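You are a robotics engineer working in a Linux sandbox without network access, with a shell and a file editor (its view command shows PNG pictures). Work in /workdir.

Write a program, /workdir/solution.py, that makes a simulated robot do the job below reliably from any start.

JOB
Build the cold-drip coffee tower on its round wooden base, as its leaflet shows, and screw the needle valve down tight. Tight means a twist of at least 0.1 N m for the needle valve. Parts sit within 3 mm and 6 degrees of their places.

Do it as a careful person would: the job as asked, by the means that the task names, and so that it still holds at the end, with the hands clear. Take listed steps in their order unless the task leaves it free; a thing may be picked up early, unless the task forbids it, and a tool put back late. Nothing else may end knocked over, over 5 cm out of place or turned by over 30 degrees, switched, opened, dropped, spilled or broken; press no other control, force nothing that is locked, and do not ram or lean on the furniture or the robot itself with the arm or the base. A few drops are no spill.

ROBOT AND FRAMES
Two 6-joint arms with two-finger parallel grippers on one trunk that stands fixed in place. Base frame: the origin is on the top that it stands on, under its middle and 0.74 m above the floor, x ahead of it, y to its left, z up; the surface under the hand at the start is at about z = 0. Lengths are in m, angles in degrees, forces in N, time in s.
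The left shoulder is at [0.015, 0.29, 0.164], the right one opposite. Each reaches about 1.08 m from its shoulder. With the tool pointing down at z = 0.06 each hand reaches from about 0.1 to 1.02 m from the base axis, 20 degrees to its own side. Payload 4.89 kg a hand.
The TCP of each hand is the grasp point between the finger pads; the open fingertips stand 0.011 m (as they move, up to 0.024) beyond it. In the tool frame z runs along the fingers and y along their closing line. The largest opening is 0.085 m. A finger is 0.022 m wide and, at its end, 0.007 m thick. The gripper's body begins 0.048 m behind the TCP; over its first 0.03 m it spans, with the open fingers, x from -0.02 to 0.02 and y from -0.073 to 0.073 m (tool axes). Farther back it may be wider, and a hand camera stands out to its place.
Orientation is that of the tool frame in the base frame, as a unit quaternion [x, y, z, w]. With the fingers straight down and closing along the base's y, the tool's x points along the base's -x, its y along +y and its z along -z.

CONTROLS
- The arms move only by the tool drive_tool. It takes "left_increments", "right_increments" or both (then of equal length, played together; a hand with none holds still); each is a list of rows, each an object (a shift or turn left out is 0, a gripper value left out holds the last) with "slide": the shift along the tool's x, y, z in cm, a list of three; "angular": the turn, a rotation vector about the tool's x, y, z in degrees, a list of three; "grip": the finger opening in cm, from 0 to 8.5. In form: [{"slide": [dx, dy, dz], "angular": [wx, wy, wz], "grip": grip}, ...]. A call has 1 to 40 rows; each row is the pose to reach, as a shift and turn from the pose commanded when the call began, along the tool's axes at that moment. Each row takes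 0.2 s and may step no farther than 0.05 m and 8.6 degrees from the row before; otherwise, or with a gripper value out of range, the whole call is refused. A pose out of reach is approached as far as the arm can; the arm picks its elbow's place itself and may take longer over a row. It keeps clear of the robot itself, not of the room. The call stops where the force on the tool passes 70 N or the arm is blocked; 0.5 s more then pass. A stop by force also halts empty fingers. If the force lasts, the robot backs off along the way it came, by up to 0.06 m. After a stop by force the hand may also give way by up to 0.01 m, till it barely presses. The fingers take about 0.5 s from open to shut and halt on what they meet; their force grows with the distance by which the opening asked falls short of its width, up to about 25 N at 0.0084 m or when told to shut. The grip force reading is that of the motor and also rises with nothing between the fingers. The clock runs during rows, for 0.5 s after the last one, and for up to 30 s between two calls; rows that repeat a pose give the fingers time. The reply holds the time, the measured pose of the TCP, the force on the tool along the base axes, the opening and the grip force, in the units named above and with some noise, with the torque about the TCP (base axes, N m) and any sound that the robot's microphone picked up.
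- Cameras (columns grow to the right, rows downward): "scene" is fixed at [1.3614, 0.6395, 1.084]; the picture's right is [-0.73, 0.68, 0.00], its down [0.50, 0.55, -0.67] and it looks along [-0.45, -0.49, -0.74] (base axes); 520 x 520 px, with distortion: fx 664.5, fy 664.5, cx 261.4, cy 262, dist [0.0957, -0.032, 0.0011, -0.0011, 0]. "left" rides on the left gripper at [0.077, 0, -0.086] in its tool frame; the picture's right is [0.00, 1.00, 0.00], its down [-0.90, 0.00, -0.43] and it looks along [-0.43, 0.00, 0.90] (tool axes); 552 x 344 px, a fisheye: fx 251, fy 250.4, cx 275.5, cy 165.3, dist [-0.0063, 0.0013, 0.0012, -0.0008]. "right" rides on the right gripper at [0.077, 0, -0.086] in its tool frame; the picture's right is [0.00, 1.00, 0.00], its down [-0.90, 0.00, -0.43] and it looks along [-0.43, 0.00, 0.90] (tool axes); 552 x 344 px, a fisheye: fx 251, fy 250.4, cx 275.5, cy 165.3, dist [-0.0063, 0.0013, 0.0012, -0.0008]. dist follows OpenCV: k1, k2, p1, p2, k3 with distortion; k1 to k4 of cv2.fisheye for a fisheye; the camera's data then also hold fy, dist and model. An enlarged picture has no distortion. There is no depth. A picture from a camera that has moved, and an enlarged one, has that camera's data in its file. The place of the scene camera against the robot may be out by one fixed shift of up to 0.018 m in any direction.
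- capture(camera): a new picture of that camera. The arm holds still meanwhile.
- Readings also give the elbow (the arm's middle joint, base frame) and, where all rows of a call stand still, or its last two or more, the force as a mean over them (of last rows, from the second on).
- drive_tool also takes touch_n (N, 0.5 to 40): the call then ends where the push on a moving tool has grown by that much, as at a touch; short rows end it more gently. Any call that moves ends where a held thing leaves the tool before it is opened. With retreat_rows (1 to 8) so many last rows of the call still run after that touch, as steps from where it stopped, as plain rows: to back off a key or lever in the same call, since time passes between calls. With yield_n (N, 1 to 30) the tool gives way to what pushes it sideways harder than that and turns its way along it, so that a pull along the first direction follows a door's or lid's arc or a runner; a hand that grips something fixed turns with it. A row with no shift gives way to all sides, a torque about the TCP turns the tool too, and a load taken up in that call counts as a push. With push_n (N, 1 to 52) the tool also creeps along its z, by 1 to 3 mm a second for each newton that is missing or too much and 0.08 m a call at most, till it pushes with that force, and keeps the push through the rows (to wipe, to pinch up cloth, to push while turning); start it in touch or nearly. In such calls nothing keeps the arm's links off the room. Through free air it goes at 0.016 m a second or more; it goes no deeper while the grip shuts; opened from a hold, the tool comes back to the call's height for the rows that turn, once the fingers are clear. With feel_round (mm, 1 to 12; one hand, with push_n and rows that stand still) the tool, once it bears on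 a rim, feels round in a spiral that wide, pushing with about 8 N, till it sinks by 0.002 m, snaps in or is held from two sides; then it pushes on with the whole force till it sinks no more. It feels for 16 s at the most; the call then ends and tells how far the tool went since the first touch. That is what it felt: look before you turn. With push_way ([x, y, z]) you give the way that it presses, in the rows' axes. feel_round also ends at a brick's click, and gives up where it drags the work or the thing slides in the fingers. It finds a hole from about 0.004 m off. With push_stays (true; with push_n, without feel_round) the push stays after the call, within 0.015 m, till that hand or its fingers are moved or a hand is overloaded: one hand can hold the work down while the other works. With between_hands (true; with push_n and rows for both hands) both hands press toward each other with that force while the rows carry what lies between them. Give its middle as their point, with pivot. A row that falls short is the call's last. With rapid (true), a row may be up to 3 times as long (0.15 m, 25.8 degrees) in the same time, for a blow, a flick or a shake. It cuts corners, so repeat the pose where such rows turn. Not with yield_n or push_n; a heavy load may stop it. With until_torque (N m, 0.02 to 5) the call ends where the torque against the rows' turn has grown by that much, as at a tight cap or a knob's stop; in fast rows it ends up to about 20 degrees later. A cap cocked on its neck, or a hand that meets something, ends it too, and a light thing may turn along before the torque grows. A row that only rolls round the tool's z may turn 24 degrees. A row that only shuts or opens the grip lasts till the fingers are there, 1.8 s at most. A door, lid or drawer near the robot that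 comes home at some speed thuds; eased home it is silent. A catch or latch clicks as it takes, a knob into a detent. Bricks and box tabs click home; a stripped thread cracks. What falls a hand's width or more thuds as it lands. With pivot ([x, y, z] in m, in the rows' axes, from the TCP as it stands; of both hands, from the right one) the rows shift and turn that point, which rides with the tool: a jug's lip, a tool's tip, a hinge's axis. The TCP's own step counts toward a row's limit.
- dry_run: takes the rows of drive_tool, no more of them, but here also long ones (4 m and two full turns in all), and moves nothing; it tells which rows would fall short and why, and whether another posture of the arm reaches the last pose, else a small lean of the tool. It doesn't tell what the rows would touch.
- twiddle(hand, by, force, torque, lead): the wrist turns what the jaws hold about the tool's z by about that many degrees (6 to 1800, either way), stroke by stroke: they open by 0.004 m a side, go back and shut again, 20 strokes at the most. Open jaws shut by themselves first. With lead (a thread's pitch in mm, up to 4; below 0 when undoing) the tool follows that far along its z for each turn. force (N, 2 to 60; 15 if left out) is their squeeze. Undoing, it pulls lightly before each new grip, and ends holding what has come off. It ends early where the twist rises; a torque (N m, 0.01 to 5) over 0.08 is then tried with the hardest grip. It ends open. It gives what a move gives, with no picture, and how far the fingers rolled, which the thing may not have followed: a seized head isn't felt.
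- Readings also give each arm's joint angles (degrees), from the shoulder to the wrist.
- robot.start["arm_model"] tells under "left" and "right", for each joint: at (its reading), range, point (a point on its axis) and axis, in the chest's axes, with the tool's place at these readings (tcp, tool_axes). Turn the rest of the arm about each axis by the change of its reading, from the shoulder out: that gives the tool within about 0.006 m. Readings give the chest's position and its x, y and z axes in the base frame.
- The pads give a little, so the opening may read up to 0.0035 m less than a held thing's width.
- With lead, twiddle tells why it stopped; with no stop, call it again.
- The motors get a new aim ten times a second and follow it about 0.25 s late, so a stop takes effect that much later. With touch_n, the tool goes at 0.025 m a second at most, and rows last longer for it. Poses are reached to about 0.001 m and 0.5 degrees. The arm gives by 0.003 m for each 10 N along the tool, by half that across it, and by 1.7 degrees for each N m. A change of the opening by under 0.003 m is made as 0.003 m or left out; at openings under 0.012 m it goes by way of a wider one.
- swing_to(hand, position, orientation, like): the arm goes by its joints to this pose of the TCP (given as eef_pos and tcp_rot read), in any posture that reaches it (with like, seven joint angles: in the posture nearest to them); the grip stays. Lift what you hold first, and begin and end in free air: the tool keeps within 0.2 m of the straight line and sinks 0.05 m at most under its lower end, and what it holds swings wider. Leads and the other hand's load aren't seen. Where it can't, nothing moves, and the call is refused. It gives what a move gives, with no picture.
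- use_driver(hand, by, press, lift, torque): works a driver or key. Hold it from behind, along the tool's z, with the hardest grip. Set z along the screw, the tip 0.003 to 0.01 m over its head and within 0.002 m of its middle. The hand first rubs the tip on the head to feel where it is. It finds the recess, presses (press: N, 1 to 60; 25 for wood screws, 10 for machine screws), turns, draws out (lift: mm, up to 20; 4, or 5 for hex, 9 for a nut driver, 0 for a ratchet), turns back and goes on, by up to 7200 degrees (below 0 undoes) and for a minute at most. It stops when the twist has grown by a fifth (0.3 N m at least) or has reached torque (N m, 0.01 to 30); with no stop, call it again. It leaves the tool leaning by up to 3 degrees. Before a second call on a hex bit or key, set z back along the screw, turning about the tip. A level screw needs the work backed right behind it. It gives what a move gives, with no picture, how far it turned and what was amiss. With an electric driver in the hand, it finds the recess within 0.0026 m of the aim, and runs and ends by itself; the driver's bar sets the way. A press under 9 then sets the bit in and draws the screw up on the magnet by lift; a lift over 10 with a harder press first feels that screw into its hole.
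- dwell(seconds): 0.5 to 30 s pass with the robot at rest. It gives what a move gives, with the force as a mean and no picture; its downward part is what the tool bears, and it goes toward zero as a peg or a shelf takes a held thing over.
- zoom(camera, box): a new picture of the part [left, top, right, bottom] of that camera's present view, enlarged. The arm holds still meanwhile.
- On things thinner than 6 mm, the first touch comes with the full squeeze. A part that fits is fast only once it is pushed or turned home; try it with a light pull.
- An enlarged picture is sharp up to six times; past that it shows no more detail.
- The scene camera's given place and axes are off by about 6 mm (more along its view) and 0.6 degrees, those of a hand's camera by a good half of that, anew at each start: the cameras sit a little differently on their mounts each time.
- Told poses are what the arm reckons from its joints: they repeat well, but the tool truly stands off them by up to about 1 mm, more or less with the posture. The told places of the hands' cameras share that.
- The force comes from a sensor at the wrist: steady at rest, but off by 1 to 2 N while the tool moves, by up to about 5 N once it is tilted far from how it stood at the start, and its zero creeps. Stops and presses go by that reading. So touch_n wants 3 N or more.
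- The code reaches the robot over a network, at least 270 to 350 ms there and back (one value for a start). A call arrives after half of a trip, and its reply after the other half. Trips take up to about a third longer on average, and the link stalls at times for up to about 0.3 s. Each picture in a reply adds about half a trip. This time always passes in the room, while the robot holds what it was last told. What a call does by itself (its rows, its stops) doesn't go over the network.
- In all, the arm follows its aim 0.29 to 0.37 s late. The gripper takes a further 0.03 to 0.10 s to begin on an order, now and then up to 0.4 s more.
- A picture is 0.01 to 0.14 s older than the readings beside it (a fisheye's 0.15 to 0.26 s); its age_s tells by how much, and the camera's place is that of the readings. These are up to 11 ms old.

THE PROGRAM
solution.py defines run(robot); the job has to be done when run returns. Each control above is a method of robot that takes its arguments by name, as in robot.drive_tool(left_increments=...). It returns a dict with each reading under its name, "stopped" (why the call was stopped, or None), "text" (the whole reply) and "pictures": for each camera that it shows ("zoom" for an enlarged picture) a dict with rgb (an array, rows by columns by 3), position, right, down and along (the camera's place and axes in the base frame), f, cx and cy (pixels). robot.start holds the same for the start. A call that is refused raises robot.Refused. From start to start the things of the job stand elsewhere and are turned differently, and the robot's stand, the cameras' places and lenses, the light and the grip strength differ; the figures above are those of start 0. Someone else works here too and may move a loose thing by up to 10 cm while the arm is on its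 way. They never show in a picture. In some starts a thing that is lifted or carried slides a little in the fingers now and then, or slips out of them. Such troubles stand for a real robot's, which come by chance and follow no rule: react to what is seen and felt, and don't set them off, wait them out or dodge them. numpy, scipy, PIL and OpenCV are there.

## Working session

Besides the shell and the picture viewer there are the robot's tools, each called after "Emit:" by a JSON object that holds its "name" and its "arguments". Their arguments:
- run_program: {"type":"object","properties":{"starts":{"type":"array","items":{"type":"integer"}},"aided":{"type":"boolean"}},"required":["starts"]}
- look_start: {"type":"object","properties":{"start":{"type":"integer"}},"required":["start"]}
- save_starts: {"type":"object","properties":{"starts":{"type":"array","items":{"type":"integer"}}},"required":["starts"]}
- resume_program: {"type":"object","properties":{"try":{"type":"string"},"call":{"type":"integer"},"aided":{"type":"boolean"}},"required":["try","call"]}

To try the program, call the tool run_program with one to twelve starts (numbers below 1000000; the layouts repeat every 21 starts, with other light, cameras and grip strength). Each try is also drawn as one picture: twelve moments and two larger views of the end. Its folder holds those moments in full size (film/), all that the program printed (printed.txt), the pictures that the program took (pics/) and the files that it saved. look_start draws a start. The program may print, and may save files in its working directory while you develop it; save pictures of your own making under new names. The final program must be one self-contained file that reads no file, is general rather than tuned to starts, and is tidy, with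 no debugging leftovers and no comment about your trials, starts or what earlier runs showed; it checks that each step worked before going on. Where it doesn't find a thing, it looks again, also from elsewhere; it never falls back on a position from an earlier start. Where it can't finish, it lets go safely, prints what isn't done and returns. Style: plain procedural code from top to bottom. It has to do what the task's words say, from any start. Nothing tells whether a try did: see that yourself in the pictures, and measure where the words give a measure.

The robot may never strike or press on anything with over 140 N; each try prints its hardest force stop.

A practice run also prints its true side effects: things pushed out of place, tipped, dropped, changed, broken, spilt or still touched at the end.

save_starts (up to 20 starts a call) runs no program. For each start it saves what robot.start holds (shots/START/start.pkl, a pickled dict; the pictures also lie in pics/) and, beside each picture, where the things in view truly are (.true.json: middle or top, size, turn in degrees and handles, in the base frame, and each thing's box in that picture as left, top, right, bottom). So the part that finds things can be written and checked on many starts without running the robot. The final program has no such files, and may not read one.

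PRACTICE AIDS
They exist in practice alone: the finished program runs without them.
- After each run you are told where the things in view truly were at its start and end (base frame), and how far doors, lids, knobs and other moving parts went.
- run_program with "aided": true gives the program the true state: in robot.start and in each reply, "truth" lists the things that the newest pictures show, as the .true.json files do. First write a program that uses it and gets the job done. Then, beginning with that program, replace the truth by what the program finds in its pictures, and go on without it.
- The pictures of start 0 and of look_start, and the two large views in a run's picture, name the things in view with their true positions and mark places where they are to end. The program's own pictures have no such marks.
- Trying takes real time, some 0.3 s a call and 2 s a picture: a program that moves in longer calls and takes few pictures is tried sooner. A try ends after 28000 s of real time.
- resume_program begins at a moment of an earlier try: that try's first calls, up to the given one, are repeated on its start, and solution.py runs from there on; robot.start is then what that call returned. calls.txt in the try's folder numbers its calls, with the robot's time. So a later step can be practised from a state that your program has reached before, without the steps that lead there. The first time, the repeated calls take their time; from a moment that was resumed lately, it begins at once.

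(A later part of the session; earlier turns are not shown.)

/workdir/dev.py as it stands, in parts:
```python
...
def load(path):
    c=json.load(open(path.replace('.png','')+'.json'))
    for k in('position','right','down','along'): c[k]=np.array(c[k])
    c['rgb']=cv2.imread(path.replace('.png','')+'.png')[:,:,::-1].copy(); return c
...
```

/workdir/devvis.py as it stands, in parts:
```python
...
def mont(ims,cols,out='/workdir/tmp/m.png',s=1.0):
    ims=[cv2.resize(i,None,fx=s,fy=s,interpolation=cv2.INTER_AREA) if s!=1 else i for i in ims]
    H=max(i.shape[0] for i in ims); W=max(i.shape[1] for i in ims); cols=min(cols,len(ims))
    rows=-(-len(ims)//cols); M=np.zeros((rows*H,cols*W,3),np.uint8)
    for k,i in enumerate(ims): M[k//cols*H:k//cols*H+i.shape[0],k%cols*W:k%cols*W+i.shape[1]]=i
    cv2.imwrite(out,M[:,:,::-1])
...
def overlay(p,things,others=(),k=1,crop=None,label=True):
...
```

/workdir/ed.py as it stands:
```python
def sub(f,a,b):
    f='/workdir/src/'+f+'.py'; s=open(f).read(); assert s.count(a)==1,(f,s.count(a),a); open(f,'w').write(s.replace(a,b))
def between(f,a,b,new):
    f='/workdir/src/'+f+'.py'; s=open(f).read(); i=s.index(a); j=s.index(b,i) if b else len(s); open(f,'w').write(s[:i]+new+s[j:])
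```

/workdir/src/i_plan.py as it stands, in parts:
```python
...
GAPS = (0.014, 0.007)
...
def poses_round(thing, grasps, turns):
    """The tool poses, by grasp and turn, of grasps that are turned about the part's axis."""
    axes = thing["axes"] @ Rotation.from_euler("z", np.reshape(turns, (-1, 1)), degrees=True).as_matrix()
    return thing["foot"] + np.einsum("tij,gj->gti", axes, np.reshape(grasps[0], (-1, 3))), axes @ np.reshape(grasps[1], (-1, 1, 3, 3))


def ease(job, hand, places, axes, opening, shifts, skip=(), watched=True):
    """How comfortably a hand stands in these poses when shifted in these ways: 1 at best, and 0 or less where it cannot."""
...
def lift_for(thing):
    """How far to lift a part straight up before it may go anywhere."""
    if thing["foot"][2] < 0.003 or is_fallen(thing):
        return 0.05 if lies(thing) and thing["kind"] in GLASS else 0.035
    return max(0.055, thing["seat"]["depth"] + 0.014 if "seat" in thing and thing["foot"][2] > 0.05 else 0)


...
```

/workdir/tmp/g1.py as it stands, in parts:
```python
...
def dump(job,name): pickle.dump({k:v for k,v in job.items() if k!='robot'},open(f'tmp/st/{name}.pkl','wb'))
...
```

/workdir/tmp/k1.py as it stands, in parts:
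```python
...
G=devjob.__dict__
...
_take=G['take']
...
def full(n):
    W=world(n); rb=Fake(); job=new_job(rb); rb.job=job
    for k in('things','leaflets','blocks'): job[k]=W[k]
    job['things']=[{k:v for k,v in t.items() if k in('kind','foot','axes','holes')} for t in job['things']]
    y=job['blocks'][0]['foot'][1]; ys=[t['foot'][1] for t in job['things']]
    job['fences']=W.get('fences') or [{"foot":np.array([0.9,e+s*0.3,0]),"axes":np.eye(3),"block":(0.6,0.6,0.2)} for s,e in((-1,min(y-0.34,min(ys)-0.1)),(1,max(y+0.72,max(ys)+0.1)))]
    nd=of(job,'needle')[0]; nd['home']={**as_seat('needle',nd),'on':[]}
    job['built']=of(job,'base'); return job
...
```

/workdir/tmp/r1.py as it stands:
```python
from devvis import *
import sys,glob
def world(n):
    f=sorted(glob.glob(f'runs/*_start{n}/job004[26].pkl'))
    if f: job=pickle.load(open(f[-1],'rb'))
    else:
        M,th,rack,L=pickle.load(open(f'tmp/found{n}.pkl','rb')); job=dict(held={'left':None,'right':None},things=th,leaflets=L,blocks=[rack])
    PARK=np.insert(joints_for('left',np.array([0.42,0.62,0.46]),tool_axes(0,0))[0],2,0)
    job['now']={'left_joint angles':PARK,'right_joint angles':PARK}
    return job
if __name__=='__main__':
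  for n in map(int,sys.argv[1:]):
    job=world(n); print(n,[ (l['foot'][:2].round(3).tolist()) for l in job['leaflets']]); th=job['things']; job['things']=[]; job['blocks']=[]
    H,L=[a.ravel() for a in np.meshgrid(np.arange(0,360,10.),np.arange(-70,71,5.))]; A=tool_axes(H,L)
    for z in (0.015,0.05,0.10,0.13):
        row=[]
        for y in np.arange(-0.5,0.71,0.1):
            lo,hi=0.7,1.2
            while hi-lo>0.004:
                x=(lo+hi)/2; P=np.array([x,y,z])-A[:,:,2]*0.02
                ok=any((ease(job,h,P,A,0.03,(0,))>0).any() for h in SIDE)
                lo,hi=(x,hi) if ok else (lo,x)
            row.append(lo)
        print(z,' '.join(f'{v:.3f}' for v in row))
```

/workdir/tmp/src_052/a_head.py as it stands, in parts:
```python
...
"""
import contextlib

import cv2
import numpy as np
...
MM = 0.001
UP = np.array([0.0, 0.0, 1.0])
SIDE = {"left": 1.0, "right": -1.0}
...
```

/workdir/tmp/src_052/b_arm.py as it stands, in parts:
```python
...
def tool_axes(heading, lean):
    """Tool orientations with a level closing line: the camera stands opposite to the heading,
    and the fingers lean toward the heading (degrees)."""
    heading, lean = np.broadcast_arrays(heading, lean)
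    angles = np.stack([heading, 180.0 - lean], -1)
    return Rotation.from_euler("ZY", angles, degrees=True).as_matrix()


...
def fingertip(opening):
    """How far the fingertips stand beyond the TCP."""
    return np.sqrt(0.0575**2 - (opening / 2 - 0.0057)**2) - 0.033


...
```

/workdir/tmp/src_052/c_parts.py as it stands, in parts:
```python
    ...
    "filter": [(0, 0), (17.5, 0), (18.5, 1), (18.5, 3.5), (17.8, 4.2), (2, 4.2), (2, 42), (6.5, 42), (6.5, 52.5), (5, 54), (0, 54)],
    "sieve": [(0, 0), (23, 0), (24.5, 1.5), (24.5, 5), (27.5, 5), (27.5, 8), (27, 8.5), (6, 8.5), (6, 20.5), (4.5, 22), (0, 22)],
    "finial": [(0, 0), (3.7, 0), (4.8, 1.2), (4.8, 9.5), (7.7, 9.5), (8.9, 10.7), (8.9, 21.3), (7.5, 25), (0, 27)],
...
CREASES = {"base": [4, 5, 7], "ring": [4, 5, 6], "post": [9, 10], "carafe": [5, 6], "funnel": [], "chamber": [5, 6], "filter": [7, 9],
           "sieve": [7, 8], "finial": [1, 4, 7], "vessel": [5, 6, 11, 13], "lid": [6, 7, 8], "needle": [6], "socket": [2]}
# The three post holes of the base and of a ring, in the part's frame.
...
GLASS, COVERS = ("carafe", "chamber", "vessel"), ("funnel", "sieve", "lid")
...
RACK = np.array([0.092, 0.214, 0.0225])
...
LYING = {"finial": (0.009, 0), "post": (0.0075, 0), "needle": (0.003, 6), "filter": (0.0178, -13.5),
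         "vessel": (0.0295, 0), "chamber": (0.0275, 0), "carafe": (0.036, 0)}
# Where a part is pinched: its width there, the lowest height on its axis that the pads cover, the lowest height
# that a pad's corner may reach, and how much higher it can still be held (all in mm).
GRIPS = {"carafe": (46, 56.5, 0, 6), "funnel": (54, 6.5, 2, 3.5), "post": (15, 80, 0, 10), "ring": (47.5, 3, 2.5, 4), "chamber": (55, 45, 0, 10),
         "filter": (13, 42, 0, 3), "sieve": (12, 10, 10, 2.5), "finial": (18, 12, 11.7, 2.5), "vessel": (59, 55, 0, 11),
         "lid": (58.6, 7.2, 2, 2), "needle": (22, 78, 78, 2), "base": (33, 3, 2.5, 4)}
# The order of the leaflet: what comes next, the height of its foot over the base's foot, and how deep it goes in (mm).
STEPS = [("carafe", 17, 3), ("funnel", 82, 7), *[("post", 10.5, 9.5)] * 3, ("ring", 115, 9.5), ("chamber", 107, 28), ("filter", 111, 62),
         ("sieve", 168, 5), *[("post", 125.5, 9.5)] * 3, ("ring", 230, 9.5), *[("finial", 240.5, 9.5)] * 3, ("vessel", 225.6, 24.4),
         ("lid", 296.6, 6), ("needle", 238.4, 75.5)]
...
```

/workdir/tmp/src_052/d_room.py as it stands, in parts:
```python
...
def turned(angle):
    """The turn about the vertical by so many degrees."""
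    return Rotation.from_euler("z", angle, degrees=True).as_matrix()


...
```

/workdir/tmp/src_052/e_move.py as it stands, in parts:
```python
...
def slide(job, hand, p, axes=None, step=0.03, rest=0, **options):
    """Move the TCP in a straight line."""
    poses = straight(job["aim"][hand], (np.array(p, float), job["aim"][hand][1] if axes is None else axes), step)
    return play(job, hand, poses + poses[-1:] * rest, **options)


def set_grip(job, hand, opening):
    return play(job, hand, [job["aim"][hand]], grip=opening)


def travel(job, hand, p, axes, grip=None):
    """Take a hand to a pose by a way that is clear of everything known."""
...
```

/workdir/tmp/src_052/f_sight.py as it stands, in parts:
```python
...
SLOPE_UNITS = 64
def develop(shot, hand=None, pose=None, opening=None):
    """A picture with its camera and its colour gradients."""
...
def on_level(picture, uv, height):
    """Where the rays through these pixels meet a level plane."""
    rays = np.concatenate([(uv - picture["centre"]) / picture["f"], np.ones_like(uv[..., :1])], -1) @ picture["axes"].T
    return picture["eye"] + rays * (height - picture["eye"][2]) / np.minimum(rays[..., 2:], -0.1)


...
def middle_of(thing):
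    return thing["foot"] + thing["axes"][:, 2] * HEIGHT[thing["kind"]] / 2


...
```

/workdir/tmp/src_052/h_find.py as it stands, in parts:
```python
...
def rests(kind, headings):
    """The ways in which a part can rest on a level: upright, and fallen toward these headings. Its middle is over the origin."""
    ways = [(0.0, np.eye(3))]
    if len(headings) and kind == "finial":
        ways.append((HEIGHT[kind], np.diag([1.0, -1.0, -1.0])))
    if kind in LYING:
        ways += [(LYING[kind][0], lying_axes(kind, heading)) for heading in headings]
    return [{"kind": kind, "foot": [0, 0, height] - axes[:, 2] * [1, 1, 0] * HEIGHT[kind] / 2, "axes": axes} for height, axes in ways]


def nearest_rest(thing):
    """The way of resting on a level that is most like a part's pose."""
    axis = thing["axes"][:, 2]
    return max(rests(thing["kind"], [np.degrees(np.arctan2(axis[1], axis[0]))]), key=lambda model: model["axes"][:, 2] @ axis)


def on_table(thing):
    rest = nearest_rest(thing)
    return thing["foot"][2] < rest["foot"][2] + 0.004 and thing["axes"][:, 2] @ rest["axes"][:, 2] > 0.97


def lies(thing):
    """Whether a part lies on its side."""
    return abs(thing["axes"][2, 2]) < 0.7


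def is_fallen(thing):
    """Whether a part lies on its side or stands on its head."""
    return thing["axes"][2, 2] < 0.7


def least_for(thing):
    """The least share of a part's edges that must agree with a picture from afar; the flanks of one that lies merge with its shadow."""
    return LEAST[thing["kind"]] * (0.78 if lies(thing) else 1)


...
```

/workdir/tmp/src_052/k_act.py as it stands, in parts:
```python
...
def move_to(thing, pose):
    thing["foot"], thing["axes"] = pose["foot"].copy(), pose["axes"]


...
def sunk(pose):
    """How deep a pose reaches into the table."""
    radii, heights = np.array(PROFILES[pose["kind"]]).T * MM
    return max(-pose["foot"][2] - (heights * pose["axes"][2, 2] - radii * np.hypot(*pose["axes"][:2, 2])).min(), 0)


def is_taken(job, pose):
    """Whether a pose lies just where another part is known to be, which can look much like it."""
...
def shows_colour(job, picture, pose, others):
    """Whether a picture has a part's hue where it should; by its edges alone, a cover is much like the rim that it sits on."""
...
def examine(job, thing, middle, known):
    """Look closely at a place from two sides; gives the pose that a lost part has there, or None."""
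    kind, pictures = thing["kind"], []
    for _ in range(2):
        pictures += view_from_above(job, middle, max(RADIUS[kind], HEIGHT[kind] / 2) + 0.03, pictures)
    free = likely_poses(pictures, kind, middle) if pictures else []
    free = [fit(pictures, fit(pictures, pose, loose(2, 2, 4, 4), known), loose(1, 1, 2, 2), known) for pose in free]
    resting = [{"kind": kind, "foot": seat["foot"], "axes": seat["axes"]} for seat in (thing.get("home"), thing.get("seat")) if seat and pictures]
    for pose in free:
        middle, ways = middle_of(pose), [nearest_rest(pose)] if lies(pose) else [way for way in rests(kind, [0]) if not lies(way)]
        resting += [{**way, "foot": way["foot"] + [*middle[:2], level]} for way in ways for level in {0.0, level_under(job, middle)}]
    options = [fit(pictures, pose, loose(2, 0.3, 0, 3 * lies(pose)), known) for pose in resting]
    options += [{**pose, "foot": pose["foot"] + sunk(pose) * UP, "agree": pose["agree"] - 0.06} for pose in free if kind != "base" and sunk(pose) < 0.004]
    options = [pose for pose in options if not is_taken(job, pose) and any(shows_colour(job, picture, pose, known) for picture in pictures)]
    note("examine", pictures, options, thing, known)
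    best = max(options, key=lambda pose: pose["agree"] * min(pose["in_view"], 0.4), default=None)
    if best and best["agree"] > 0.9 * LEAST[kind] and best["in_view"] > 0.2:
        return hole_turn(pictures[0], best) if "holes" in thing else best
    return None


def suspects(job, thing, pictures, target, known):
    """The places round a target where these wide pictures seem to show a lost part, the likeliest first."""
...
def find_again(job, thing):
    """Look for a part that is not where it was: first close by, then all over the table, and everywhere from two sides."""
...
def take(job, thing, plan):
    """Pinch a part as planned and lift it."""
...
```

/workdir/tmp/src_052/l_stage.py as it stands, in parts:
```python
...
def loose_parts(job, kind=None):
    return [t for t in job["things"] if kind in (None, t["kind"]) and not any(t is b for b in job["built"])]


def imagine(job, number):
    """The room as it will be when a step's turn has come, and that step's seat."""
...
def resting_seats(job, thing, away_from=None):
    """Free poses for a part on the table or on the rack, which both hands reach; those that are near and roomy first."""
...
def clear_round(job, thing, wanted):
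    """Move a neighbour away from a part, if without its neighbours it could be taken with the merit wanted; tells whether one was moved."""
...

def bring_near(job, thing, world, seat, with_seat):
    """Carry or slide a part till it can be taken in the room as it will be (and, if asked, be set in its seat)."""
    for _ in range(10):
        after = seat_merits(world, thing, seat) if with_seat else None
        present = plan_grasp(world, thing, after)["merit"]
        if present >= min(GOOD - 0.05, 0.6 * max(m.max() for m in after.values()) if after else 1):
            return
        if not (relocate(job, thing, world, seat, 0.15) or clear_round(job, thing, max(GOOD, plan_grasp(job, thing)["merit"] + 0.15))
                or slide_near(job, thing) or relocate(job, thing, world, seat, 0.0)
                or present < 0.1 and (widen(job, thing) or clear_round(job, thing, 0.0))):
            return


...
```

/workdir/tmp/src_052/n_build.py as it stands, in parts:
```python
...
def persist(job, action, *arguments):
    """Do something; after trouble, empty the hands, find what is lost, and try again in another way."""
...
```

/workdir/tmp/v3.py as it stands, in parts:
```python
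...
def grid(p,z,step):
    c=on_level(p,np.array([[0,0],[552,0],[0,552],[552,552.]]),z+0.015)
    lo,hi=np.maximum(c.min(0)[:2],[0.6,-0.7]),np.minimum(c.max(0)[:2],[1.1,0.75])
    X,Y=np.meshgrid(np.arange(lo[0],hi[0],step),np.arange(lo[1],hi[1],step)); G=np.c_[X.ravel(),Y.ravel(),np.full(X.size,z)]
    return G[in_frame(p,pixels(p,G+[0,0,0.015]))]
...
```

```bash
cd /workdir && grep -n "fallen=\|fallen)" src/*.py | cut -c1-210; grep -n "def likely_rests" -A16 src/h_find.py | cut -d- -f2- | cut -c1-220; grep -n "def colour_spots" -A10 src/*.py | cut -d- -f3- | cut -c1-220;  grep -n "def lying_axes" -A4 src/*.py | cut -d- -f3-; grep -n "LYING" src/*.py | cut -c1-140; ls runs/*_start{8,29,50}/job*.pkl 2>/dev/null | head -50 | tr '\n' ' '; sed -n 1,45p tmp/k1.py | cut -c1-220
```

```text
src/h_find.py:135:def likely_rests(pictures, kind, area, count, slack=0, fallen=False, level=0.0):
src/h_find.py:155:def find_parts(pictures, wanted, area, known=(), slack=0, fallen=False):
src/h_find.py:159:        for score, guess in likely_rests(pictures, kind, area, count + 3, slack, fallen):
src/j_survey.py:39:    things += find_parts(low, {"finial": COUNTS["finial"]}, WORK_AREA, things, fallen=True)
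src/k_act.py:113:    guesses = likely_rests(pictures, thing["kind"], area, 5, fallen=True, level=target[2])
135:def likely_rests(pictures, kind, area, count, slack=0, fallen=False, level=0.0):
    """Scores and rough poses of a part on a level, at so many of its likeliest places."""
    grid, models = grid_over(area, STEP, level), rests(kind, np.arange(0, 360 * fallen, 0.3 / HEIGHT[kind]))
    scores = np.array([score_map(pictures, model, grid + model["foot"], STEP, slack).ravel() for model in models])
    places, unlaid = grid.reshape(-1, 3), np.flatnonzero([not lies(model) for model in models])
    return [(scores[way, k], {**models[way], "foot": places[k] + models[way]["foot"]})
            for k in peaks(places, scores.max(0), max(RADIUS[kind], 0.016), count) for way in {scores[:, k].argmax(), *unlaid}]


def likely_poses(pictures, kind, middle):
    """Rough poses of a part, at whatever tilt and height, with its middle near a point."""
    step, numbers = max(STEP, 0.09 * np.hypot(RADIUS[kind], HEIGHT[kind] / 2)), np.arange(0.5, 600 if kind in LYING else 100)
    middles = middle + step * np.mgrid[-6:7, -6:7, -3:8].reshape(3, -1).T
    turns = Rotation.from_euler("ZY", np.c_[2.4 * numbers, np.arccos(1 - numbers / 300)]).as_matrix()
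    feet = middles - turns[:, None, :, 2] * HEIGHT[kind] / 2
    scores = np.array([np.mean([scan(picture, {"kind": kind, "axes": axes}, places, step) for picture in pictures], 0)
                       for axes, places in zip(turns, feet)])
src/h_find.py:31:def colour_spots(model, count):
    """So many points where a part's colour shows, from its foot."""
    (r, z), around = COLOURS[model["kind"]][0], np.arange(count) * 2 * np.pi / count
    return np.c_[r * np.cos(around), r * np.sin(around), z + 0 * around] * MM @ model["axes"].T


def colour_margins(kind, colours):
    """How far these colours, taken against the table's, lie within the limits for such a part."""
    low, high = np.array(COLOURS[kind][1]).T
    return np.minimum(colours - low, high - colours)

src/h_find.py:94:def lying_axes(kind, heading):
    """The axes of a part that lies with its top toward the heading."""
    return Rotation.from_euler("ZY", [heading, 90 - LYING[kind][1]], degrees=True).as_matrix()


src/c_parts.py:62:LYING = {"finial": (0.009, 0), "post": (0.0075, 0), "needle": (0.003, 6), "filter": (0.0178, -13.5),
src/h_find.py:96:    return Rotation.from_euler("ZY", [heading, 90 - LYING[kind][1]], degrees=True).as_matrix()
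src/h_find.py:104:    if kind in LYING:
src/h_find.py:105:        ways += [(LYING[kind][0], lying_axes(kind, heading)) for heading in headings]
src/h_find.py:146:    step, numbers = max(STEP, 0.09 * np.hypot(RADIUS[kind], HEIGHT[kind] / 2)), np.arange(0.5, 600 if kind in LYING else 1
runs/013_start8/job0042.pkl runs/013_start8/job0049.pkl runs/013_start8/job0064.pkl runs/013_start8/job0079.pkl runs/013_start8/job0095.pkl runs/013_start8/job0110.pkl runs/013_start8/job0125.pkl runs/013_start8/job0146.pkl runs/013_start8/job0161.pkl runs/013_start8/job0176.pkl runs/013_start8/job0191.pkl runs/013_start8/job0206.pkl runs/013_start8/job0221.pkl runs/013_start8/job0236.pkl runs/013_start8/job0257.pkl runs/013_start8/job0272.pkl runs/034_start8/job0046.pkl runs/034_start8/job0053.pkl runs/034_start8/job0067.pkl runs/034_start8/job0081.pkl runs/034_start8/job0088.pkl runs/034_start8/job0102.pkl runs/034_start8/job0110.pkl runs/034_start8/job0118.pkl runs/034_start8/job0126.pkl runs/034_start8/job0134.pkl runs/034_start8/job0142.pkl runs/034_start8/job0150.pkl runs/034_start8/job0158.pkl runs/034_start8/job0166.pkl runs/034_start8/job0174.pkl runs/034_start8/job0182.pkl runs/034_start8/job0190.pkl runs/034_start8/job0198.pkl runs/034_start8/job0215.pkl runs/034_start8/job0221.pkl runs/034_start8/job0229.pkl runs/034_start8/job0237.pkl runs/034_start8/job0245.pkl runs/034_start8/job0253.pkl runs/034_start8/job0261.pkl runs/034_start8/job0269.pkl runs/034_start8/job0277.pkl runs/034_start8/job0285.pkl runs/034_start8/job0293.pkl runs/034_start8/job0301.pkl runs/034_start8/job0309.pkl runs/034_start8/job0317.pkl runs/034_start8/job0325.pkl runs/034_start8/job0342.pkl """offline: kinematic fake robot, believed world = truth"""
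from r1 import *
import devjob, traceback
G=devjob.__dict__
class Fake:
    class Refused(Exception): pass
    def __init__(s):
        s.pose={h:parking(h) for h in SIDE}; s.w={h:0.085 for h in SIDE}; s.n=0; s.t=0; s.job=None; s.start=s.read()
    def read(s):
        r=dict(stopped=None,text='',time=s.t)
        for h,(p,R) in s.pose.items():
            r[h+'_eef_pos']=p; r[h+'_tcp_rot']=Rotation.from_matrix(R).as_quat(); r[h+'_grip_width']=s.w[h]; r[h+'_joint angles']=np.insert(joints_for(h,p,R)[0],2,0)
            r[h+'_contact_force']=np.zeros(3); r[h+'_moment']=np.array([0,0,0.2*(s.w[h]<0.025)])
        return r
    def drive_tool(s,**a):
        h='left' if 'left_increments' in a else 'right'; p0,R0=s.pose[h]; s.n+=1; last=(p0,R0); text=''
        for row in a[h+'_increments']:
            p=p0+R0@np.array(row['slide'])/100; R=R0@Rotation.from_rotvec(row['angular'],degrees=True).as_matrix()
            if np.linalg.norm(p-last[0])>0.05 or angle_between(R,last[1])>8.6: raise s.Refused('step')
            if np.isnan(joints_for(h,p,R)).any(): text='out of reach'; print('   !! out of reach'); break
            last=(p,R); s.t+=0.2
            if 'grip' in row:
                s.w[h]=row['grip']/100
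                if row['grip']==0 and len(a[h+'_increments'])==1:
                    t=min(s.job['things'],key=lambda t:thing_gap(t,p[None])[0]); s.w[h]=GRIPS[s.taking][0]*MM
        s.pose[h]=last; s.t+=1
        if 'until_torque' in a:
            s.strokes=getattr(s,'strokes',0)+1
            if s.strokes>2: s.pose[h]=(p0,R0); return {**s.read(),'stopped':'torque'}
        return {**s.read(),'text':text}
def fake_inspect(job,hand,thing,freedom,target=None,wider=()):
    job['robot'].n+=1
    return {**thing,'foot':thing['foot'].copy(),'there':True,'agree':1,'in_view':1,'picture':{'axes':np.eye(3),'eye':thing['foot']+UP}}
_take=G['take']
def take(job,thing,plan):
    job['robot'].taking=thing['kind']; _take(job,thing,plan)
def note(tag,*w):
    if tag in('look','hold','seat','done','short','top','stroke'): return
    if w[0]=='screw': print('   screw',round(w[1]['worth'],1)); return
    if tag=='plan' and w[0]=='take':
        if V or w[2]['merit']<0.25: print(f"   take {w[1]} {w[2]['hand']} m={w[2]['merit']:.2f} lean {w[2]['lean']}")
        return
    print('  ',tag,*[np.round(x,2) if isinstance(x,(float,np.ndarray)) else x for x in w])
G.update(shows_colour=lambda *a:True,fit=lambda p,t,*a:{**t,"agree":0},inspect=fake_inspect,take=take,note=note)
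def full(n):
```

```bash
cd /workdir && cat > tmp/e53.py <<'E'
import sys; sys.path.insert(0,'/workdir')
from ed import sub
sub('c_parts','''"sieve": [(0, 0), (23, 0), (24.5, 1.5),''','''"sieve": [(0, 5), (21.5, 5), (21.5, 0), (23.5, 0), (24.5, 1),''')
sub('c_parts','''"sieve": [7, 8], "finial"''','''"sieve": [2, 9, 10], "finial"''')
sub('c_parts','''"carafe": (0.036, 0)}
''','''"carafe": (0.036, 0), "sieve": (0.0211, -60)}
''')
sub('c_parts','''# The order of the leaflet:''','''# The rim of a cover: its width and its height over the foot (mm).
RIMS = {"funnel": (54, 11.5), "sieve": (55, 6.5), "lid": (58.6, 11)}
# The order of the leaflet:''')
sub('h_find','''kind == "finial":
        ways.append''','''kind in ("finial", "funnel", "lid"):
        ways.append''')
sub('h_find','''def nearest_rest(thing):
    """The way of resting on a level that is most like a part's pose."""
    axis = thing["axes"][:, 2]
    return max(rests(thing["kind"], [np.degrees(np.arctan2(axis[1], axis[0]))]), key=lambda model: model["axes"][:, 2] @ axis)
''','''def rests_like(thing):
    """The ways of resting on a level that are upright, or fallen toward where a part's top points."""
    return rests(thing["kind"], [np.degrees(np.arctan2(thing["axes"][1, 2], thing["axes"][0, 2]))])
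''')
sub('h_find','''    rest = nearest_rest(thing)
''','''    rest = max(rests_like(thing), key=lambda way: way["axes"][:, 2] @ thing["axes"][:, 2])
''')
sub('h_find','''    places, unlaid = grid.reshape(-1, 3), np.flatnonzero([not lies(model) for model in models])''',
 '''    places, unlaid = grid.reshape(-1, 3), np.flatnonzero([abs(model["axes"][2, 2]) > 0.99 for model in models])''')
sub('h_find','''600 if kind in LYING else 100)''','''100 if kind in ("base", "ring") else 600)''')
sub('k_act','''[nearest_rest(pose)] if lies(pose) else [way for way in rests(kind, [0]) if not lies(way)]''','''[way for way in rests_like(pose) if lies(way) == lies(pose)]''')
sub('k_act','''    best = max(options, key=lambda pose: pose["agree"] * min(pose["in_view"], 0.4), default=None)''',
 '''    best = max(options, key=lambda pose: (pose["agree"] - 0.05 * is_overturned(pose)) * min(pose["in_view"], 0.4), default=None)''')
sub('h_find','''def least_for(thing):''','''def is_overturned(thing):
    return thing["kind"] in COVERS and is_fallen(thing)


def least_for(thing):''')
sub('l_stage','''def bring_near(job, thing, world, seat, with_seat):
    """Carry or slide a part till it can be taken in the room as it will be (and, if asked, be set in its seat)."""
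    for _ in range(10):
''','''def rim_pinches(job, thing):
    """Plans to pinch a fallen cover across its rim, with the fingers as far round toward its top as they can come."""
    width, height = np.array(RIMS[thing["kind"]]) * MM
    turns, plans = np.arange(0, 360, 10.0), []
    for hand, side in itertools.product(SIDE, (-1, 1)):
        leans, asides = (a.ravel() for a in np.meshgrid(side * np.arange(60, 181, 5.0), [-0.008, 0, 0.008]))
        axes = tool_axes(0.0, leans)
        grasps = height * UP - np.einsum("nij,nj->ni", axes, np.outer(asides, [1, 0, 0]) + (fingertip(width) - 0.003) * UP), axes
        poses = poses_round(thing, grasps, turns)
        merits = np.minimum(ease(job, hand, *poses, width, [0 * UP], [thing]),
                            ease(job, hand, *poses, width + max(GAPS), np.outer([0, 0.5, 1], lift_for(thing) * UP), [thing]))
        worth = np.where(merits > 0.05, 200 - abs(leans[:, None]) + 20 * merits.clip(0, 0.5), 0)
        grasp, turn = np.unravel_index(worth.argmax(), worth.shape)
        if worth.max() > 0:
            plans.append({"hand": hand, "grasp": [g[grasp] for g in grasps], "turn": turns[turn], "side": side, "width": width, "opening": width + max(GAPS)})
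    return plans


def turn_over(job, thing):
    """Let a fallen cover down on its edge so that it tips onto its foot, or else where the hands have more room; tells whether it was moved."""
    spots = np.unique([middle_of(rest).round(3) * [1, 1, 0] for rest in resting_seats(job, {**thing, "axes": np.eye(3)})[:8]], axis=0)
    best = {"worth": 0.0}
    for plan, tilt in itertools.product(rim_pinches(job, thing), (40, 50, 60, 70, 77, 150)):
        tilted = Rotation.from_euler("ZY", [(heading, plan["side"] * tilt) for heading in range(0, 360, 15)], degrees=True).as_matrix()
        feet = spots[:, None] + (sunk({**thing, "foot": 0 * UP, "axes": tilted[0]}) + 0.004) * UP
        places = feet + tilted @ plan["grasp"][0]
        axes = np.broadcast_to(tilted @ plan["grasp"][1], places.shape + (3,))
        merits = np.minimum(ease(job, plan["hand"], places, axes, plan["opening"], [0 * UP, 0.035 * UP], [thing], watched=False),
                            ease(job, plan["hand"], places - 0.06 * axes[..., 2], axes, plan["opening"], [0 * UP], [thing], watched=False))
        worth = merits.clip(0, 0.5) * np.interp(tilt, [40, 77, 150], [1, 0.6, 0.05])
        if worth.max() > best["worth"]:
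            k = np.unravel_index(worth.argmax(), worth.shape)
            best = {"worth": worth.max(), "plan": plan, "pose": (places[k], axes[k])}
            note("turn", plan["hand"], tilt, merits[k], places[k] * 1000)
    if not best["worth"]:
        return False
    hand, (p, axes) = best["plan"]["hand"], best["pose"]
    take(job, thing, best["plan"])
    travel(job, hand, p + 0.035 * UP, axes)
    slide(job, hand, p, step=0.004, touch_n=4)
    job["held"][hand], thing["lost"] = None, True
    set_grip(job, hand, best["plan"]["opening"])
    slide(job, hand, job["aim"][hand][0] - 0.06 * axes[:, 2], step=0.006)
    find_again(job, thing)
    return True


def bring_near(job, thing, world, seat, with_seat):
    """Carry or slide a part till it can be taken in the room as it will be (and, if asked, be set in its seat)."""
    for _ in range(10):
        if is_overturned(thing):
            if turn_over(job, thing) or clear_round(job, thing, 0.0):
                continue
            return
''')
sub('a_head','import contextlib\n','import contextlib\nimport itertools\n')
E
./py tmp/e53.py; grep -n nearest_rest src/*.py; grep -n "def load" -A10 dev.py; cat > tmp/u1.py <<'E'
import sys; sys.path.insert(0,'/workdir')
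from devvis import *
import devjob; G=devjob.__dict__
from PIL import Image
def pic(n):
    b=f'/workdir/runs/053_start71/pics/{n}_zoom'; j=json.load(open(b+'.json')); j['rgb']=np.array(Image.open(b+'.png').convert('RGB'))
    p=develop(j); p['hand']=None; return p
base=dict(kind='base',foot=np.array([.859,.176,0]),axes=turned(1),holes=True)
known=[base,dict(kind='ring',foot=np.array([.859,.176,.115]),axes=turned(1),holes=True)]
P=[pic(327),pic(329)]
job=dict(things=known,held={},table={None:np.zeros(3)},blocks=[dict(foot=np.array([.7,-.04,0]),axes=np.eye(3),block=RACK)])
it=iter(P); G['view_from_above']=lambda *a,**k:[next(it)]
G['shows_colour']=lambda *a:True
def note(tag,*w):
    if tag=='examine':
        for o in sorted(w[1],key=lambda o:-o['agree'])[:6]: print(round(o['agree'],2),round(o['in_view'],2),(middle_of(o)*1000).round(0),o['axes'][:,2].round(2))
G['note']=note
t=time.time(); m=on_level(P[0],np.array([[276.,276]]),0.011)[0]; print(m)
r=examine(job,dict(kind='sieve'),m,known); print(time.time()-t)
pickle.dump({k:r[k] for k in('kind','foot','axes')},open('/workdir/tmp/sieve71.pkl','wb'))
mont([overlay(p,[r],known) for p in P],2,'/workdir/tmp/u1.jpg')
for ns in ([324],[324,335],[339],[371]):
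    t=time.time(); s=suspects(job,dict(kind='sieve'),[pic(n) for n in ns],np.array([.88,.03,0]),known); print(ns,[(x*1000).round(0) for x in s],round(time.time()-t,1))
E
./py tmp/u1.py
```

```text
79:def load(path):
80-    c=json.load(open(path.replace('.png','')+'.json'))
81-    for k in('position','right','down','along'): c[k]=np.array(c[k])
82-    c['rgb']=cv2.imread(path.replace('.png','')+'.png')[:,:,::-1].copy(); return c
83-def cap(name):
84-    r=note(S['robot'].capture(camera=name)); return r['pictures'][name],r
85-def zoom(name,box):
86-    r=note(S['robot'].zoom(camera=name,box=[float(b) for b in box])); return r['pictures']['zoom'],r
87-def zoom_at(name,c,P,rad):
88-    uv=project(c,P)[0]; h=c['f']*rad/np.linalg.norm(np.array(P)-c['position'])
89-    H,W=c['rgb'].shape[:2]
[0.8936 0.1053 0.011 ]
0.57 1.0 [890.  99.  11.] [-0.06  0.5  -0.87]
0.57 1.0 [890.  99.  11.] [-0.06  0.5  -0.87]
0.57 1.0 [889.  99.  11.] [-0.09  0.49 -0.87]
0.54 1.0 [890. 100.  11.] [ 0.14  0.48 -0.87]
0.54 1.0 [890.  99.  11.] [ 0.14  0.48 -0.87]
0.28 0.83 [890. 100.  11.] [0. 0. 1.]
5.523097515106201
[324] [array([890.,  98.,  12.]), array([891.,  99.,  11.])] 1.0
[324, 335] [array([890.,  98.,  12.]), array([840.,  20.,  11.]), array([891.,  99.,  11.])] 2.0
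[339] [array([893.,  98.,  12.]), array([841.,  19.,  11.]), array([810.,  15.,  12.])] 1.0
[371] [] 0.7
```

View /workdir/tmp/u1.jpg

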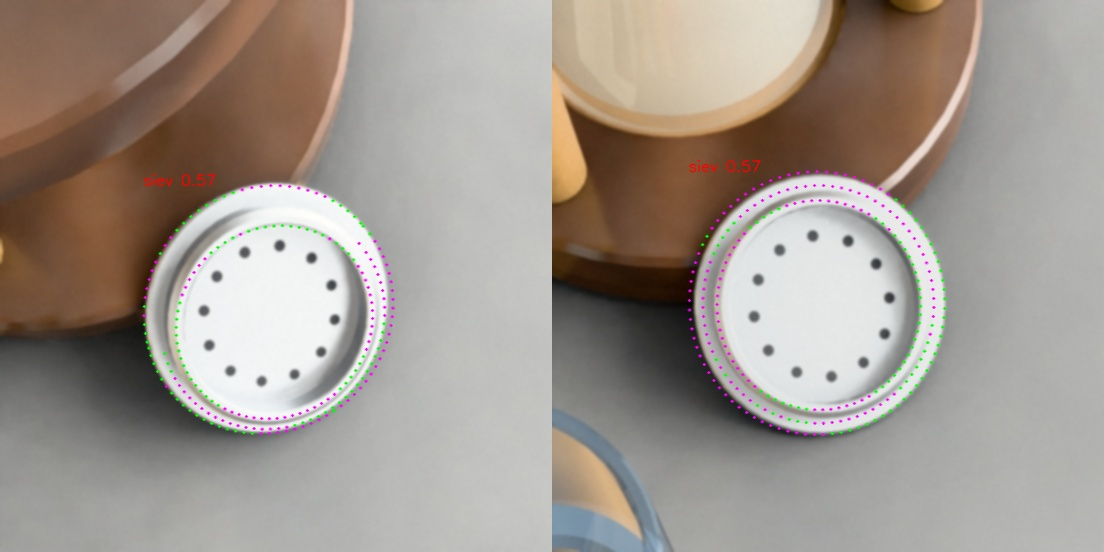

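```bash
cd /workdir && sed -n 45,70p tmp/k1.py | cut -c1-240; cat > tmp/u2.py <<'E'
import sys,glob,re; sys.path.insert(0,'/workdir')
from devvis import *
import devjob; G=devjob.__dict__
files=[]
for lg in sorted(glob.glob('/workdir/runs/04[4-9]_start*/log.txt')+glob.glob('/workdir/runs/050_start*/log.txt')):
    for l in open(lg):
        m=re.match(r'\s+(\d+) examine (sieve|lid|funnel) @\d+ (0\.\d+)',l)
        if m and float(m[3])>0.38: files.append((lg[:-7]+f'fit{m[1]}.pkl',l.strip()[:60]))
print(len(files))
G['shows_colour']=lambda *a:True
for f,l in files[int(sys.argv[1])::2][:12]:
    d=pickle.load(open(f,'rb')); P=d['pictures']
    for p in P: p['slopes']=[np.int16(cv2.Sobel(p['rgb'].astype(np.float32),-1,*w)*SLOPE_UNITS/8) for w in((1,0),(0,1))]
    it=iter([[p] for p in P]+[[]]); G['view_from_above']=lambda *a,**k:next(it)
    known=[o for o in d['others']]; job=dict(things=[o for o in known if 'block' not in o],held={},blocks=[o for o in known if 'block' in o])
    O=[]; G['note']=lambda tag,*w:O.extend(w[1])
    r=examine(job,dict(kind=d['thing']['kind']),middle_of(d['options'][0]),known)
    print(f[14:26],l,'| up %.2f over %.2f'%(max([o['agree'] for o in O if not is_fallen(o)],default=0),max([o['agree'] for o in O if is_fallen(o)],default=0)),None if r is None else r['axes'][2,2].round(2),flush=True)
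E
(timeout 100 ./py tmp/u2.py 0 > tmp/u2a.out 2>&1 &); timeout 100 ./py tmp/u2.py 1; sleep 3; cat tmp/u2a.out
```

```text
def full(n):
    W=world(n); rb=Fake(); job=new_job(rb); rb.job=job
    for k in('things','leaflets','blocks'): job[k]=W[k]
    job['things']=[{k:v for k,v in t.items() if k in('kind','foot','axes','holes')} for t in job['things']]
    y=job['blocks'][0]['foot'][1]; ys=[t['foot'][1] for t in job['things']]
    job['fences']=W.get('fences') or [{"foot":np.array([0.9,e+s*0.3,0]),"axes":np.eye(3),"block":(0.6,0.6,0.2)} for s,e in((-1,min(y-0.34,min(ys)-0.1)),(1,max(y+0.72,max(ys)+0.1)))]
    nd=of(job,'needle')[0]; nd['home']={**as_seat('needle',nd),'on':[]}
    job['built']=of(job,'base'); return job
V=0
if __name__=='__main__':
    for n in map(int,sys.argv[1:]):
        job=full(n); t0=time.time(); print('L',n,'base',job['built'][0]['foot'][:2].round(3),flush=True)
        try:
            stage(job); print('   staged',round(time.time()-t0),'s',flush=True); build(job)
        except Exception: traceback.print_exc(limit=-3,file=sys.stdout)
        print('   built',len(job['built'])-1,'calls',job['robot'].n,'t',round(job['robot'].t),'cpu',round(time.time()-t0),flush=True)
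16
045_start23/ 165 examine lid @655 0.75/1.0[818 -376 9]z1.0 0.75/1.0[818 - | up 0.75 over 0.60 1.0
045_start24/ 032 examine funnel @171 0.65/1.0[742 -84 9]z1.0 0.65/1.0[742 | up 0.65 over 0.38 1.0
045_start30/ 045 examine funnel @217 0.85/1.0[889 88 8]z1.0 0.85/1.0[889  | up 0.85 over 0.44 1.0
046_start22/ 018 examine sieve @115 0.58/1.0[961 9 12]z1.0 0.58/1.0[961 8 | up 0.58 over 0.24 1.0
047_start48/ 105 examine sieve @438 0.45/0.7[802 -32 156]z1.0 0.44/0.7[80 | up 0.00 over 0.00 None
047_start52/ 084 examine sieve @370 0.60/1.0[924 -81 11]z1.0 0.60/1.0[924 | up 0.60 over 0.29 1.0
050_start49/ 138 examine lid @540 0.75/1.0[805 -197 9]z1.0 0.75/1.0[805 - | up 0.75 over 0.56 1.0
050_start55/ 176 examine lid @678 0.69/1.0[864 -242 9]z1.0 0.69/1.0[864 - | up 0.69 over 0.56 1.0
16
045_start23/ 063 examine sieve @258 0.69/1.0[905 49 10]z1.0 0.68/1.0[905  | up 0.68 over 0.34 1.0
045_start24/ 029 examine funnel @156 0.64/1.0[744 -85 9]z1.0 0.64/1.0[744 | up 0.64 over 0.37 1.0
045_start24/ 035 examine funnel @186 0.72/0.9[775 -85 16]z0.8 0.53/0.8[77 | up 0.72 over 0.28 0.78
045_start35/ 047 examine funnel @210 0.71/0.1[843 35 90]z1.0 0.66/1.0[846 | up 0.00 over 0.45 None
046_start22/ 024 examine lid @139 0.74/1.0[782 -187 9]z1.0 0.74/1.0[782 - | up 0.74 over 0.57 1.0
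047_start50/ 035 examine funnel @168 0.83/1.0[936 305 9]z1.0 0.83/1.0[936 | up 0.83 over 0.31 1.0
047_start58/ 163 examine sieve @765 0.57/1.0[871 145 181]z1.0 0.57/1.0[87 | up 0.57 over 0.38 0.96
050_start54/ 034 examine funnel @176 0.80/1.0[934 83 9]z1.0 0.80/1.0[934  | up 0.80 over 0.35 1.0
```

```bash
cd /workdir && cat > tmp/e54.py <<'E'
import sys; sys.path.insert(0,'/workdir')
from ed import sub
sub('k_act','''    best = max(options, key=lambda pose: (pose["agree"] - 0.05 * is_overturned(pose)) * min(pose["in_view"], 0.4), default=None)''',
'''    best = max(options, key=lambda pose: pose["agree"] * min(pose["in_view"], 0.4), default=None)''')
sub('k_act','''    options = [pose for pose in options if not is_taken(job, pose) and any(shows_colour(job, picture, pose, known) for picture in pictures)]
''','''    options = [{**pose, "agree": pose["agree"] - 0.05 * is_overturned(pose)} for pose in options
               if not is_taken(job, pose) and any(shows_colour(job, picture, pose, known) for picture in pictures)]
''')
E
./py tmp/e54.py; cat > tmp/u3.py <<'E'
import sys; sys.path.insert(0,'/workdir/tmp')
from k1 import *
import k1
_t=G['take']
def take2(job,thing,plan):
    rb=job['robot']; old=GRIPS[thing['kind']]
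    if 'side' in plan:
        GRIPS['rim']=(plan['width']*1000,); rb.taking='rim'; k1._take(job,thing,plan)
        print('   rim pinch',plan['hand'],'tool lean',round(np.degrees(np.arccos(-job['aim'][plan['hand']][1][2,2]))),'rel',round(np.degrees(np.arccos(-plan['grasp'][1][2,2]))))
    else: _t(job,thing,plan)
def find2(job,thing):
    tilt=np.degrees(np.arccos(thing['axes'][2,2])); m=middle_of(thing)*[1,1,0]
    way=rests_like(thing)[0 if tilt<80 else -1]; move_to(thing,{**way,'foot':way['foot']+m}); thing['lost']=False; print('   let go at tilt',round(tilt),(m*1000).round())
def note2(tag,*w):
    if tag!='turn': k1.note(tag,*w)
G.update(take=take2,find_again=find2,note=note2)
for spec in sys.argv[1:]:
    n,kind,dx,dy,hd=spec.split(','); job=full(int(n)); number=[s[0] for s in STEPS].index(kind)
    world,seat=imagine(job,number); job['things']=world['things']; job['built']=job['things'][:number+1]
    for t in job['built'][1:]: t.pop('shorts',None)
    t=loose_parts(job,kind)[0]; way=rests(kind,[float(hd)])[-1]
    move_to(t,{**way,'foot':way['foot']+job['built'][0]['foot']*[1,1,0]+[float(dx)/1000,float(dy)/1000,0]})
    t0=time.time(); print(spec,middle_of(t).round(3),flush=True)
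    try: persist(job,build_step,number); print('   ok',round(time.time()-t0),flush=True)
    except Exception: traceback.print_exc(limit=-3,file=sys.stdout)
E
(timeout 120 ./py tmp/u3.py 8,sieve,31,-77,97 0,sieve,0,-130,200 0,funnel,-20,140,0 > tmp/u3a.out 2>&1 &); timeout 120 ./py tmp/u3.py 0,lid,40,-140,0 2,lid,0,150,0 4,sieve,60,120,20; sleep 2; cat tmp/u3a.out
```

```text
0,lid,40,-140,0 [ 0.837 -0.166  0.008]
Traceback (most recent call last):
  File "/workdir/src/k_act.py", line 262, in take
    note("plan", "take", kind, {**plan, "lean": LEANS[plan.get("number", 0)], "style": STYLES[plan["number"]] if "number" in plan else 9})
    ~~~~^^^^^^^^^^^^^^^^^^^^^^^^^^^^^^^^^^^^^^^^^^^^^^^^^^^^^^^^^^^^^^^^^^^^^^^^^^^^^^^^^^^^^^^^^^^^^^^^^^^^^^^^^^^^^^^^^^^^^^^^^^^^^^^^^^
  File "/workdir/tmp/u3.py", line 15, in note2
    if tag!='turn': k1.note(tag,*w)
                    ~~~~~~~^^^^^^^^
  File "/workdir/tmp/k1.py", line 41, in note
    if V or w[2]['merit']<0.25: print(f"   take {w[1]} {w[2]['hand']} m={w[2]['merit']:.2f} lean {w[2]['lean']}")
            ~~~~^^^^^^^^^
KeyError: 'merit'
2,lid,0,150,0 [0.827 0.116 0.008]
Traceback (most recent call last):
  File "/workdir/src/k_act.py", line 262, in take
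    note("plan", "take", kind, {**plan, "lean": LEANS[plan.get("number", 0)], "style": STYLES[plan["number"]] if "number" in plan else 9})
    ~~~~^^^^^^^^^^^^^^^^^^^^^^^^^^^^^^^^^^^^^^^^^^^^^^^^^^^^^^^^^^^^^^^^^^^^^^^^^^^^^^^^^^^^^^^^^^^^^^^^^^^^^^^^^^^^^^^^^^^^^^^^^^^^^^^^^^
  File "/workdir/tmp/u3.py", line 15, in note2
    if tag!='turn': k1.note(tag,*w)
                    ~~~~~~~^^^^^^^^
  File "/workdir/tmp/k1.py", line 41, in note
    if V or w[2]['merit']<0.25: print(f"   take {w[1]} {w[2]['hand']} m={w[2]['merit']:.2f} lean {w[2]['lean']}")
            ~~~~^^^^^^^^^
KeyError: 'merit'
4,sieve,60,120,20 [0.887 0.144 0.012]
Traceback (most recent call last):
  File "/workdir/src/k_act.py", line 262, in take
    note("plan", "take", kind, {**plan, "lean": LEANS[plan.get("number", 0)], "style": STYLES[plan["number"]] if "number" in plan else 9})
    ~~~~^^^^^^^^^^^^^^^^^^^^^^^^^^^^^^^^^^^^^^^^^^^^^^^^^^^^^^^^^^^^^^^^^^^^^^^^^^^^^^^^^^^^^^^^^^^^^^^^^^^^^^^^^^^^^^^^^^^^^^^^^^^^^^^^^^
  File "/workdir/tmp/u3.py", line 15, in note2
    if tag!='turn': k1.note(tag,*w)
                    ~~~~~~~^^^^^^^^
  File "/workdir/tmp/k1.py", line 41, in note
    if V or w[2]['merit']<0.25: print(f"   take {w[1]} {w[2]['hand']} m={w[2]['merit']:.2f} lean {w[2]['lean']}")
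            ~~~~^^^^^^^^^
KeyError: 'merit'
8,sieve,31,-77,97 [0.891 0.1   0.012]
```

```bash
cd /workdir && pkill -f u3.py; sed -i "s/    if tag!='turn': k1.note(tag,\*w)/    if tag!='turn' and w[0]!='take': k1.note(tag,*w)/" tmp/u3.py; (timeout 120 ./py tmp/u3.py 8,sieve,31,-77,97 0,sieve,0,-130,200 0,funnel,-20,140,0 > tmp/u3a.out 2>&1 &); timeout 120 ./py tmp/u3.py 0,lid,40,-140,0 2,lid,0,150,0 4,sieve,60,120,20; sleep 2; cat tmp/u3a.out
```

```text
0,lid,40,-140,0 [ 0.837 -0.166  0.008]
   rim pinch right tool lean 40 rel 140
   let go at tilt 150 [716. 220.   0.]
   rim pinch left tool lean 45 rel 135
   let go at tilt 77 [768. 388.   0.]
Traceback (most recent call last):
  File "/workdir/src/k_act.py", line 371, in set_down
    bring_home(job, hand, seat)
    ~~~~~~~~~~^^^^^^^^^^^^^^^^^
  File "/workdir/src/k_act.py", line 335, in bring_home
    note("short", (tcp(job, hand)[0] - p) * 1000, short)
    ~~~~^^^^^^^^^^^^^^^^^^^^^^^^^^^^^^^^^^^^^^^^^^^^^^^^
  File "/workdir/tmp/u3.py", line 15, in note2
    if tag!='turn' and w[0]!='take': k1.note(tag,*w)
                       ^^^^^^^^^^^^
ValueError: The truth value of an array with more than one element is ambiguous. Use a.any() or a.all()
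2,lid,0,150,0 [0.827 0.116 0.008]
   rim pinch left tool lean 40 rel 140
   let go at tilt 77 [770. 388.   0.]
Traceback (most recent call last):
  File "/workdir/src/k_act.py", line 371, in set_down
    bring_home(job, hand, seat)
    ~~~~~~~~~~^^^^^^^^^^^^^^^^^
  File "/workdir/src/k_act.py", line 335, in bring_home
    note("short", (tcp(job, hand)[0] - p) * 1000, short)
    ~~~~^^^^^^^^^^^^^^^^^^^^^^^^^^^^^^^^^^^^^^^^^^^^^^^^
  File "/workdir/tmp/u3.py", line 15, in note2
    if tag!='turn' and w[0]!='take': k1.note(tag,*w)
                       ^^^^^^^^^^^^
ValueError: The truth value of an array with more than one element is ambiguous. Use a.any() or a.all()
4,sieve,60,120,20 [0.887 0.144 0.012]
   rim pinch left tool lean 27 rel 130
   let go at tilt 70 [770. 440.   0.]
Traceback (most recent call last):
  File "/workdir/src/k_act.py", line 371, in set_down
    bring_home(job, hand, seat)
    ~~~~~~~~~~^^^^^^^^^^^^^^^^^
  File "/workdir/src/k_act.py", line 335, in bring_home
    note("short", (tcp(job, hand)[0] - p) * 1000, short)
    ~~~~^^^^^^^^^^^^^^^^^^^^^^^^^^^^^^^^^^^^^^^^^^^^^^^^
  File "/workdir/tmp/u3.py", line 15, in note2
    if tag!='turn' and w[0]!='take': k1.note(tag,*w)
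                       ^^^^^^^^^^^^
ValueError: The truth value of an array with more than one element is ambiguous. Use a.any() or a.all()
8,sieve,31,-77,97 [0.891 0.1   0.012]
   plan relocate lid 0.67 [770. 310.   0.] [0. 0. 1.]
Traceback (most recent call last):
  File "/workdir/src/k_act.py", line 371, in set_down
    bring_home(job, hand, seat)
    ~~~~~~~~~~^^^^^^^^^^^^^^^^^
  File "/workdir/src/k_act.py", line 335, in bring_home
    note("short", (tcp(job, hand)[0] - p) * 1000, short)
    ~~~~^^^^^^^^^^^^^^^^^^^^^^^^^^^^^^^^^^^^^^^^^^^^^^^^
  File "/workdir/tmp/u3.py", line 15, in note2
    if tag!='turn' and w[0]!='take': k1.note(tag,*w)
                       ^^^^^^^^^^^^
ValueError: The truth value of an array with more than one element is ambiguous. Use a.any() or a.all()
0,sieve,0,-130,200 [ 0.797 -0.156  0.012]
   rim pinch right tool lean 20 rel 140
   let go at tilt 150 [726. 164.   0.]
   rim pinch left tool lean 20 rel 130
   let go at tilt 77 [878. 228.   0.]
Traceback (most recent call last):
  File "/workdir/src/k_act.py", line 371, in set_down
    bring_home(job, hand, seat)
    ~~~~~~~~~~^^^^^^^^^^^^^^^^^
  File "/workdir/src/k_act.py", line 335, in bring_home
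    note("short", (tcp(job, hand)[0] - p) * 1000, short)
    ~~~~^^^^^^^^^^^^^^^^^^^^^^^^^^^^^^^^^^^^^^^^^^^^^^^^
  File "/workdir/tmp/u3.py", line 15, in note2
    if tag!='turn' and w[0]!='take': k1.note(tag,*w)
                       ^^^^^^^^^^^^
ValueError: The truth value of an array with more than one element is ambiguous. Use a.any() or a.all()
0,funnel,-20,140,0 [0.777 0.114 0.008]
   rim pinch left tool lean 45 rel 135
   let go at tilt 77 [782. 208.   0.]
Traceback (most recent call last):
  File "/workdir/src/k_act.py", line 371, in set_down
    bring_home(job, hand, seat)
    ~~~~~~~~~~^^^^^^^^^^^^^^^^^
  File "/workdir/src/k_act.py", line 335, in bring_home
    note("short", (tcp(job, hand)[0] - p) * 1000, short)
    ~~~~^^^^^^^^^^^^^^^^^^^^^^^^^^^^^^^^^^^^^^^^^^^^^^^^
  File "/workdir/tmp/u3.py", line 15, in note2
    if tag!='turn' and w[0]!='take': k1.note(tag,*w)
                       ^^^^^^^^^^^^
ValueError: The truth value of an array with more than one element is ambiguous. Use a.any() or a.all()
```

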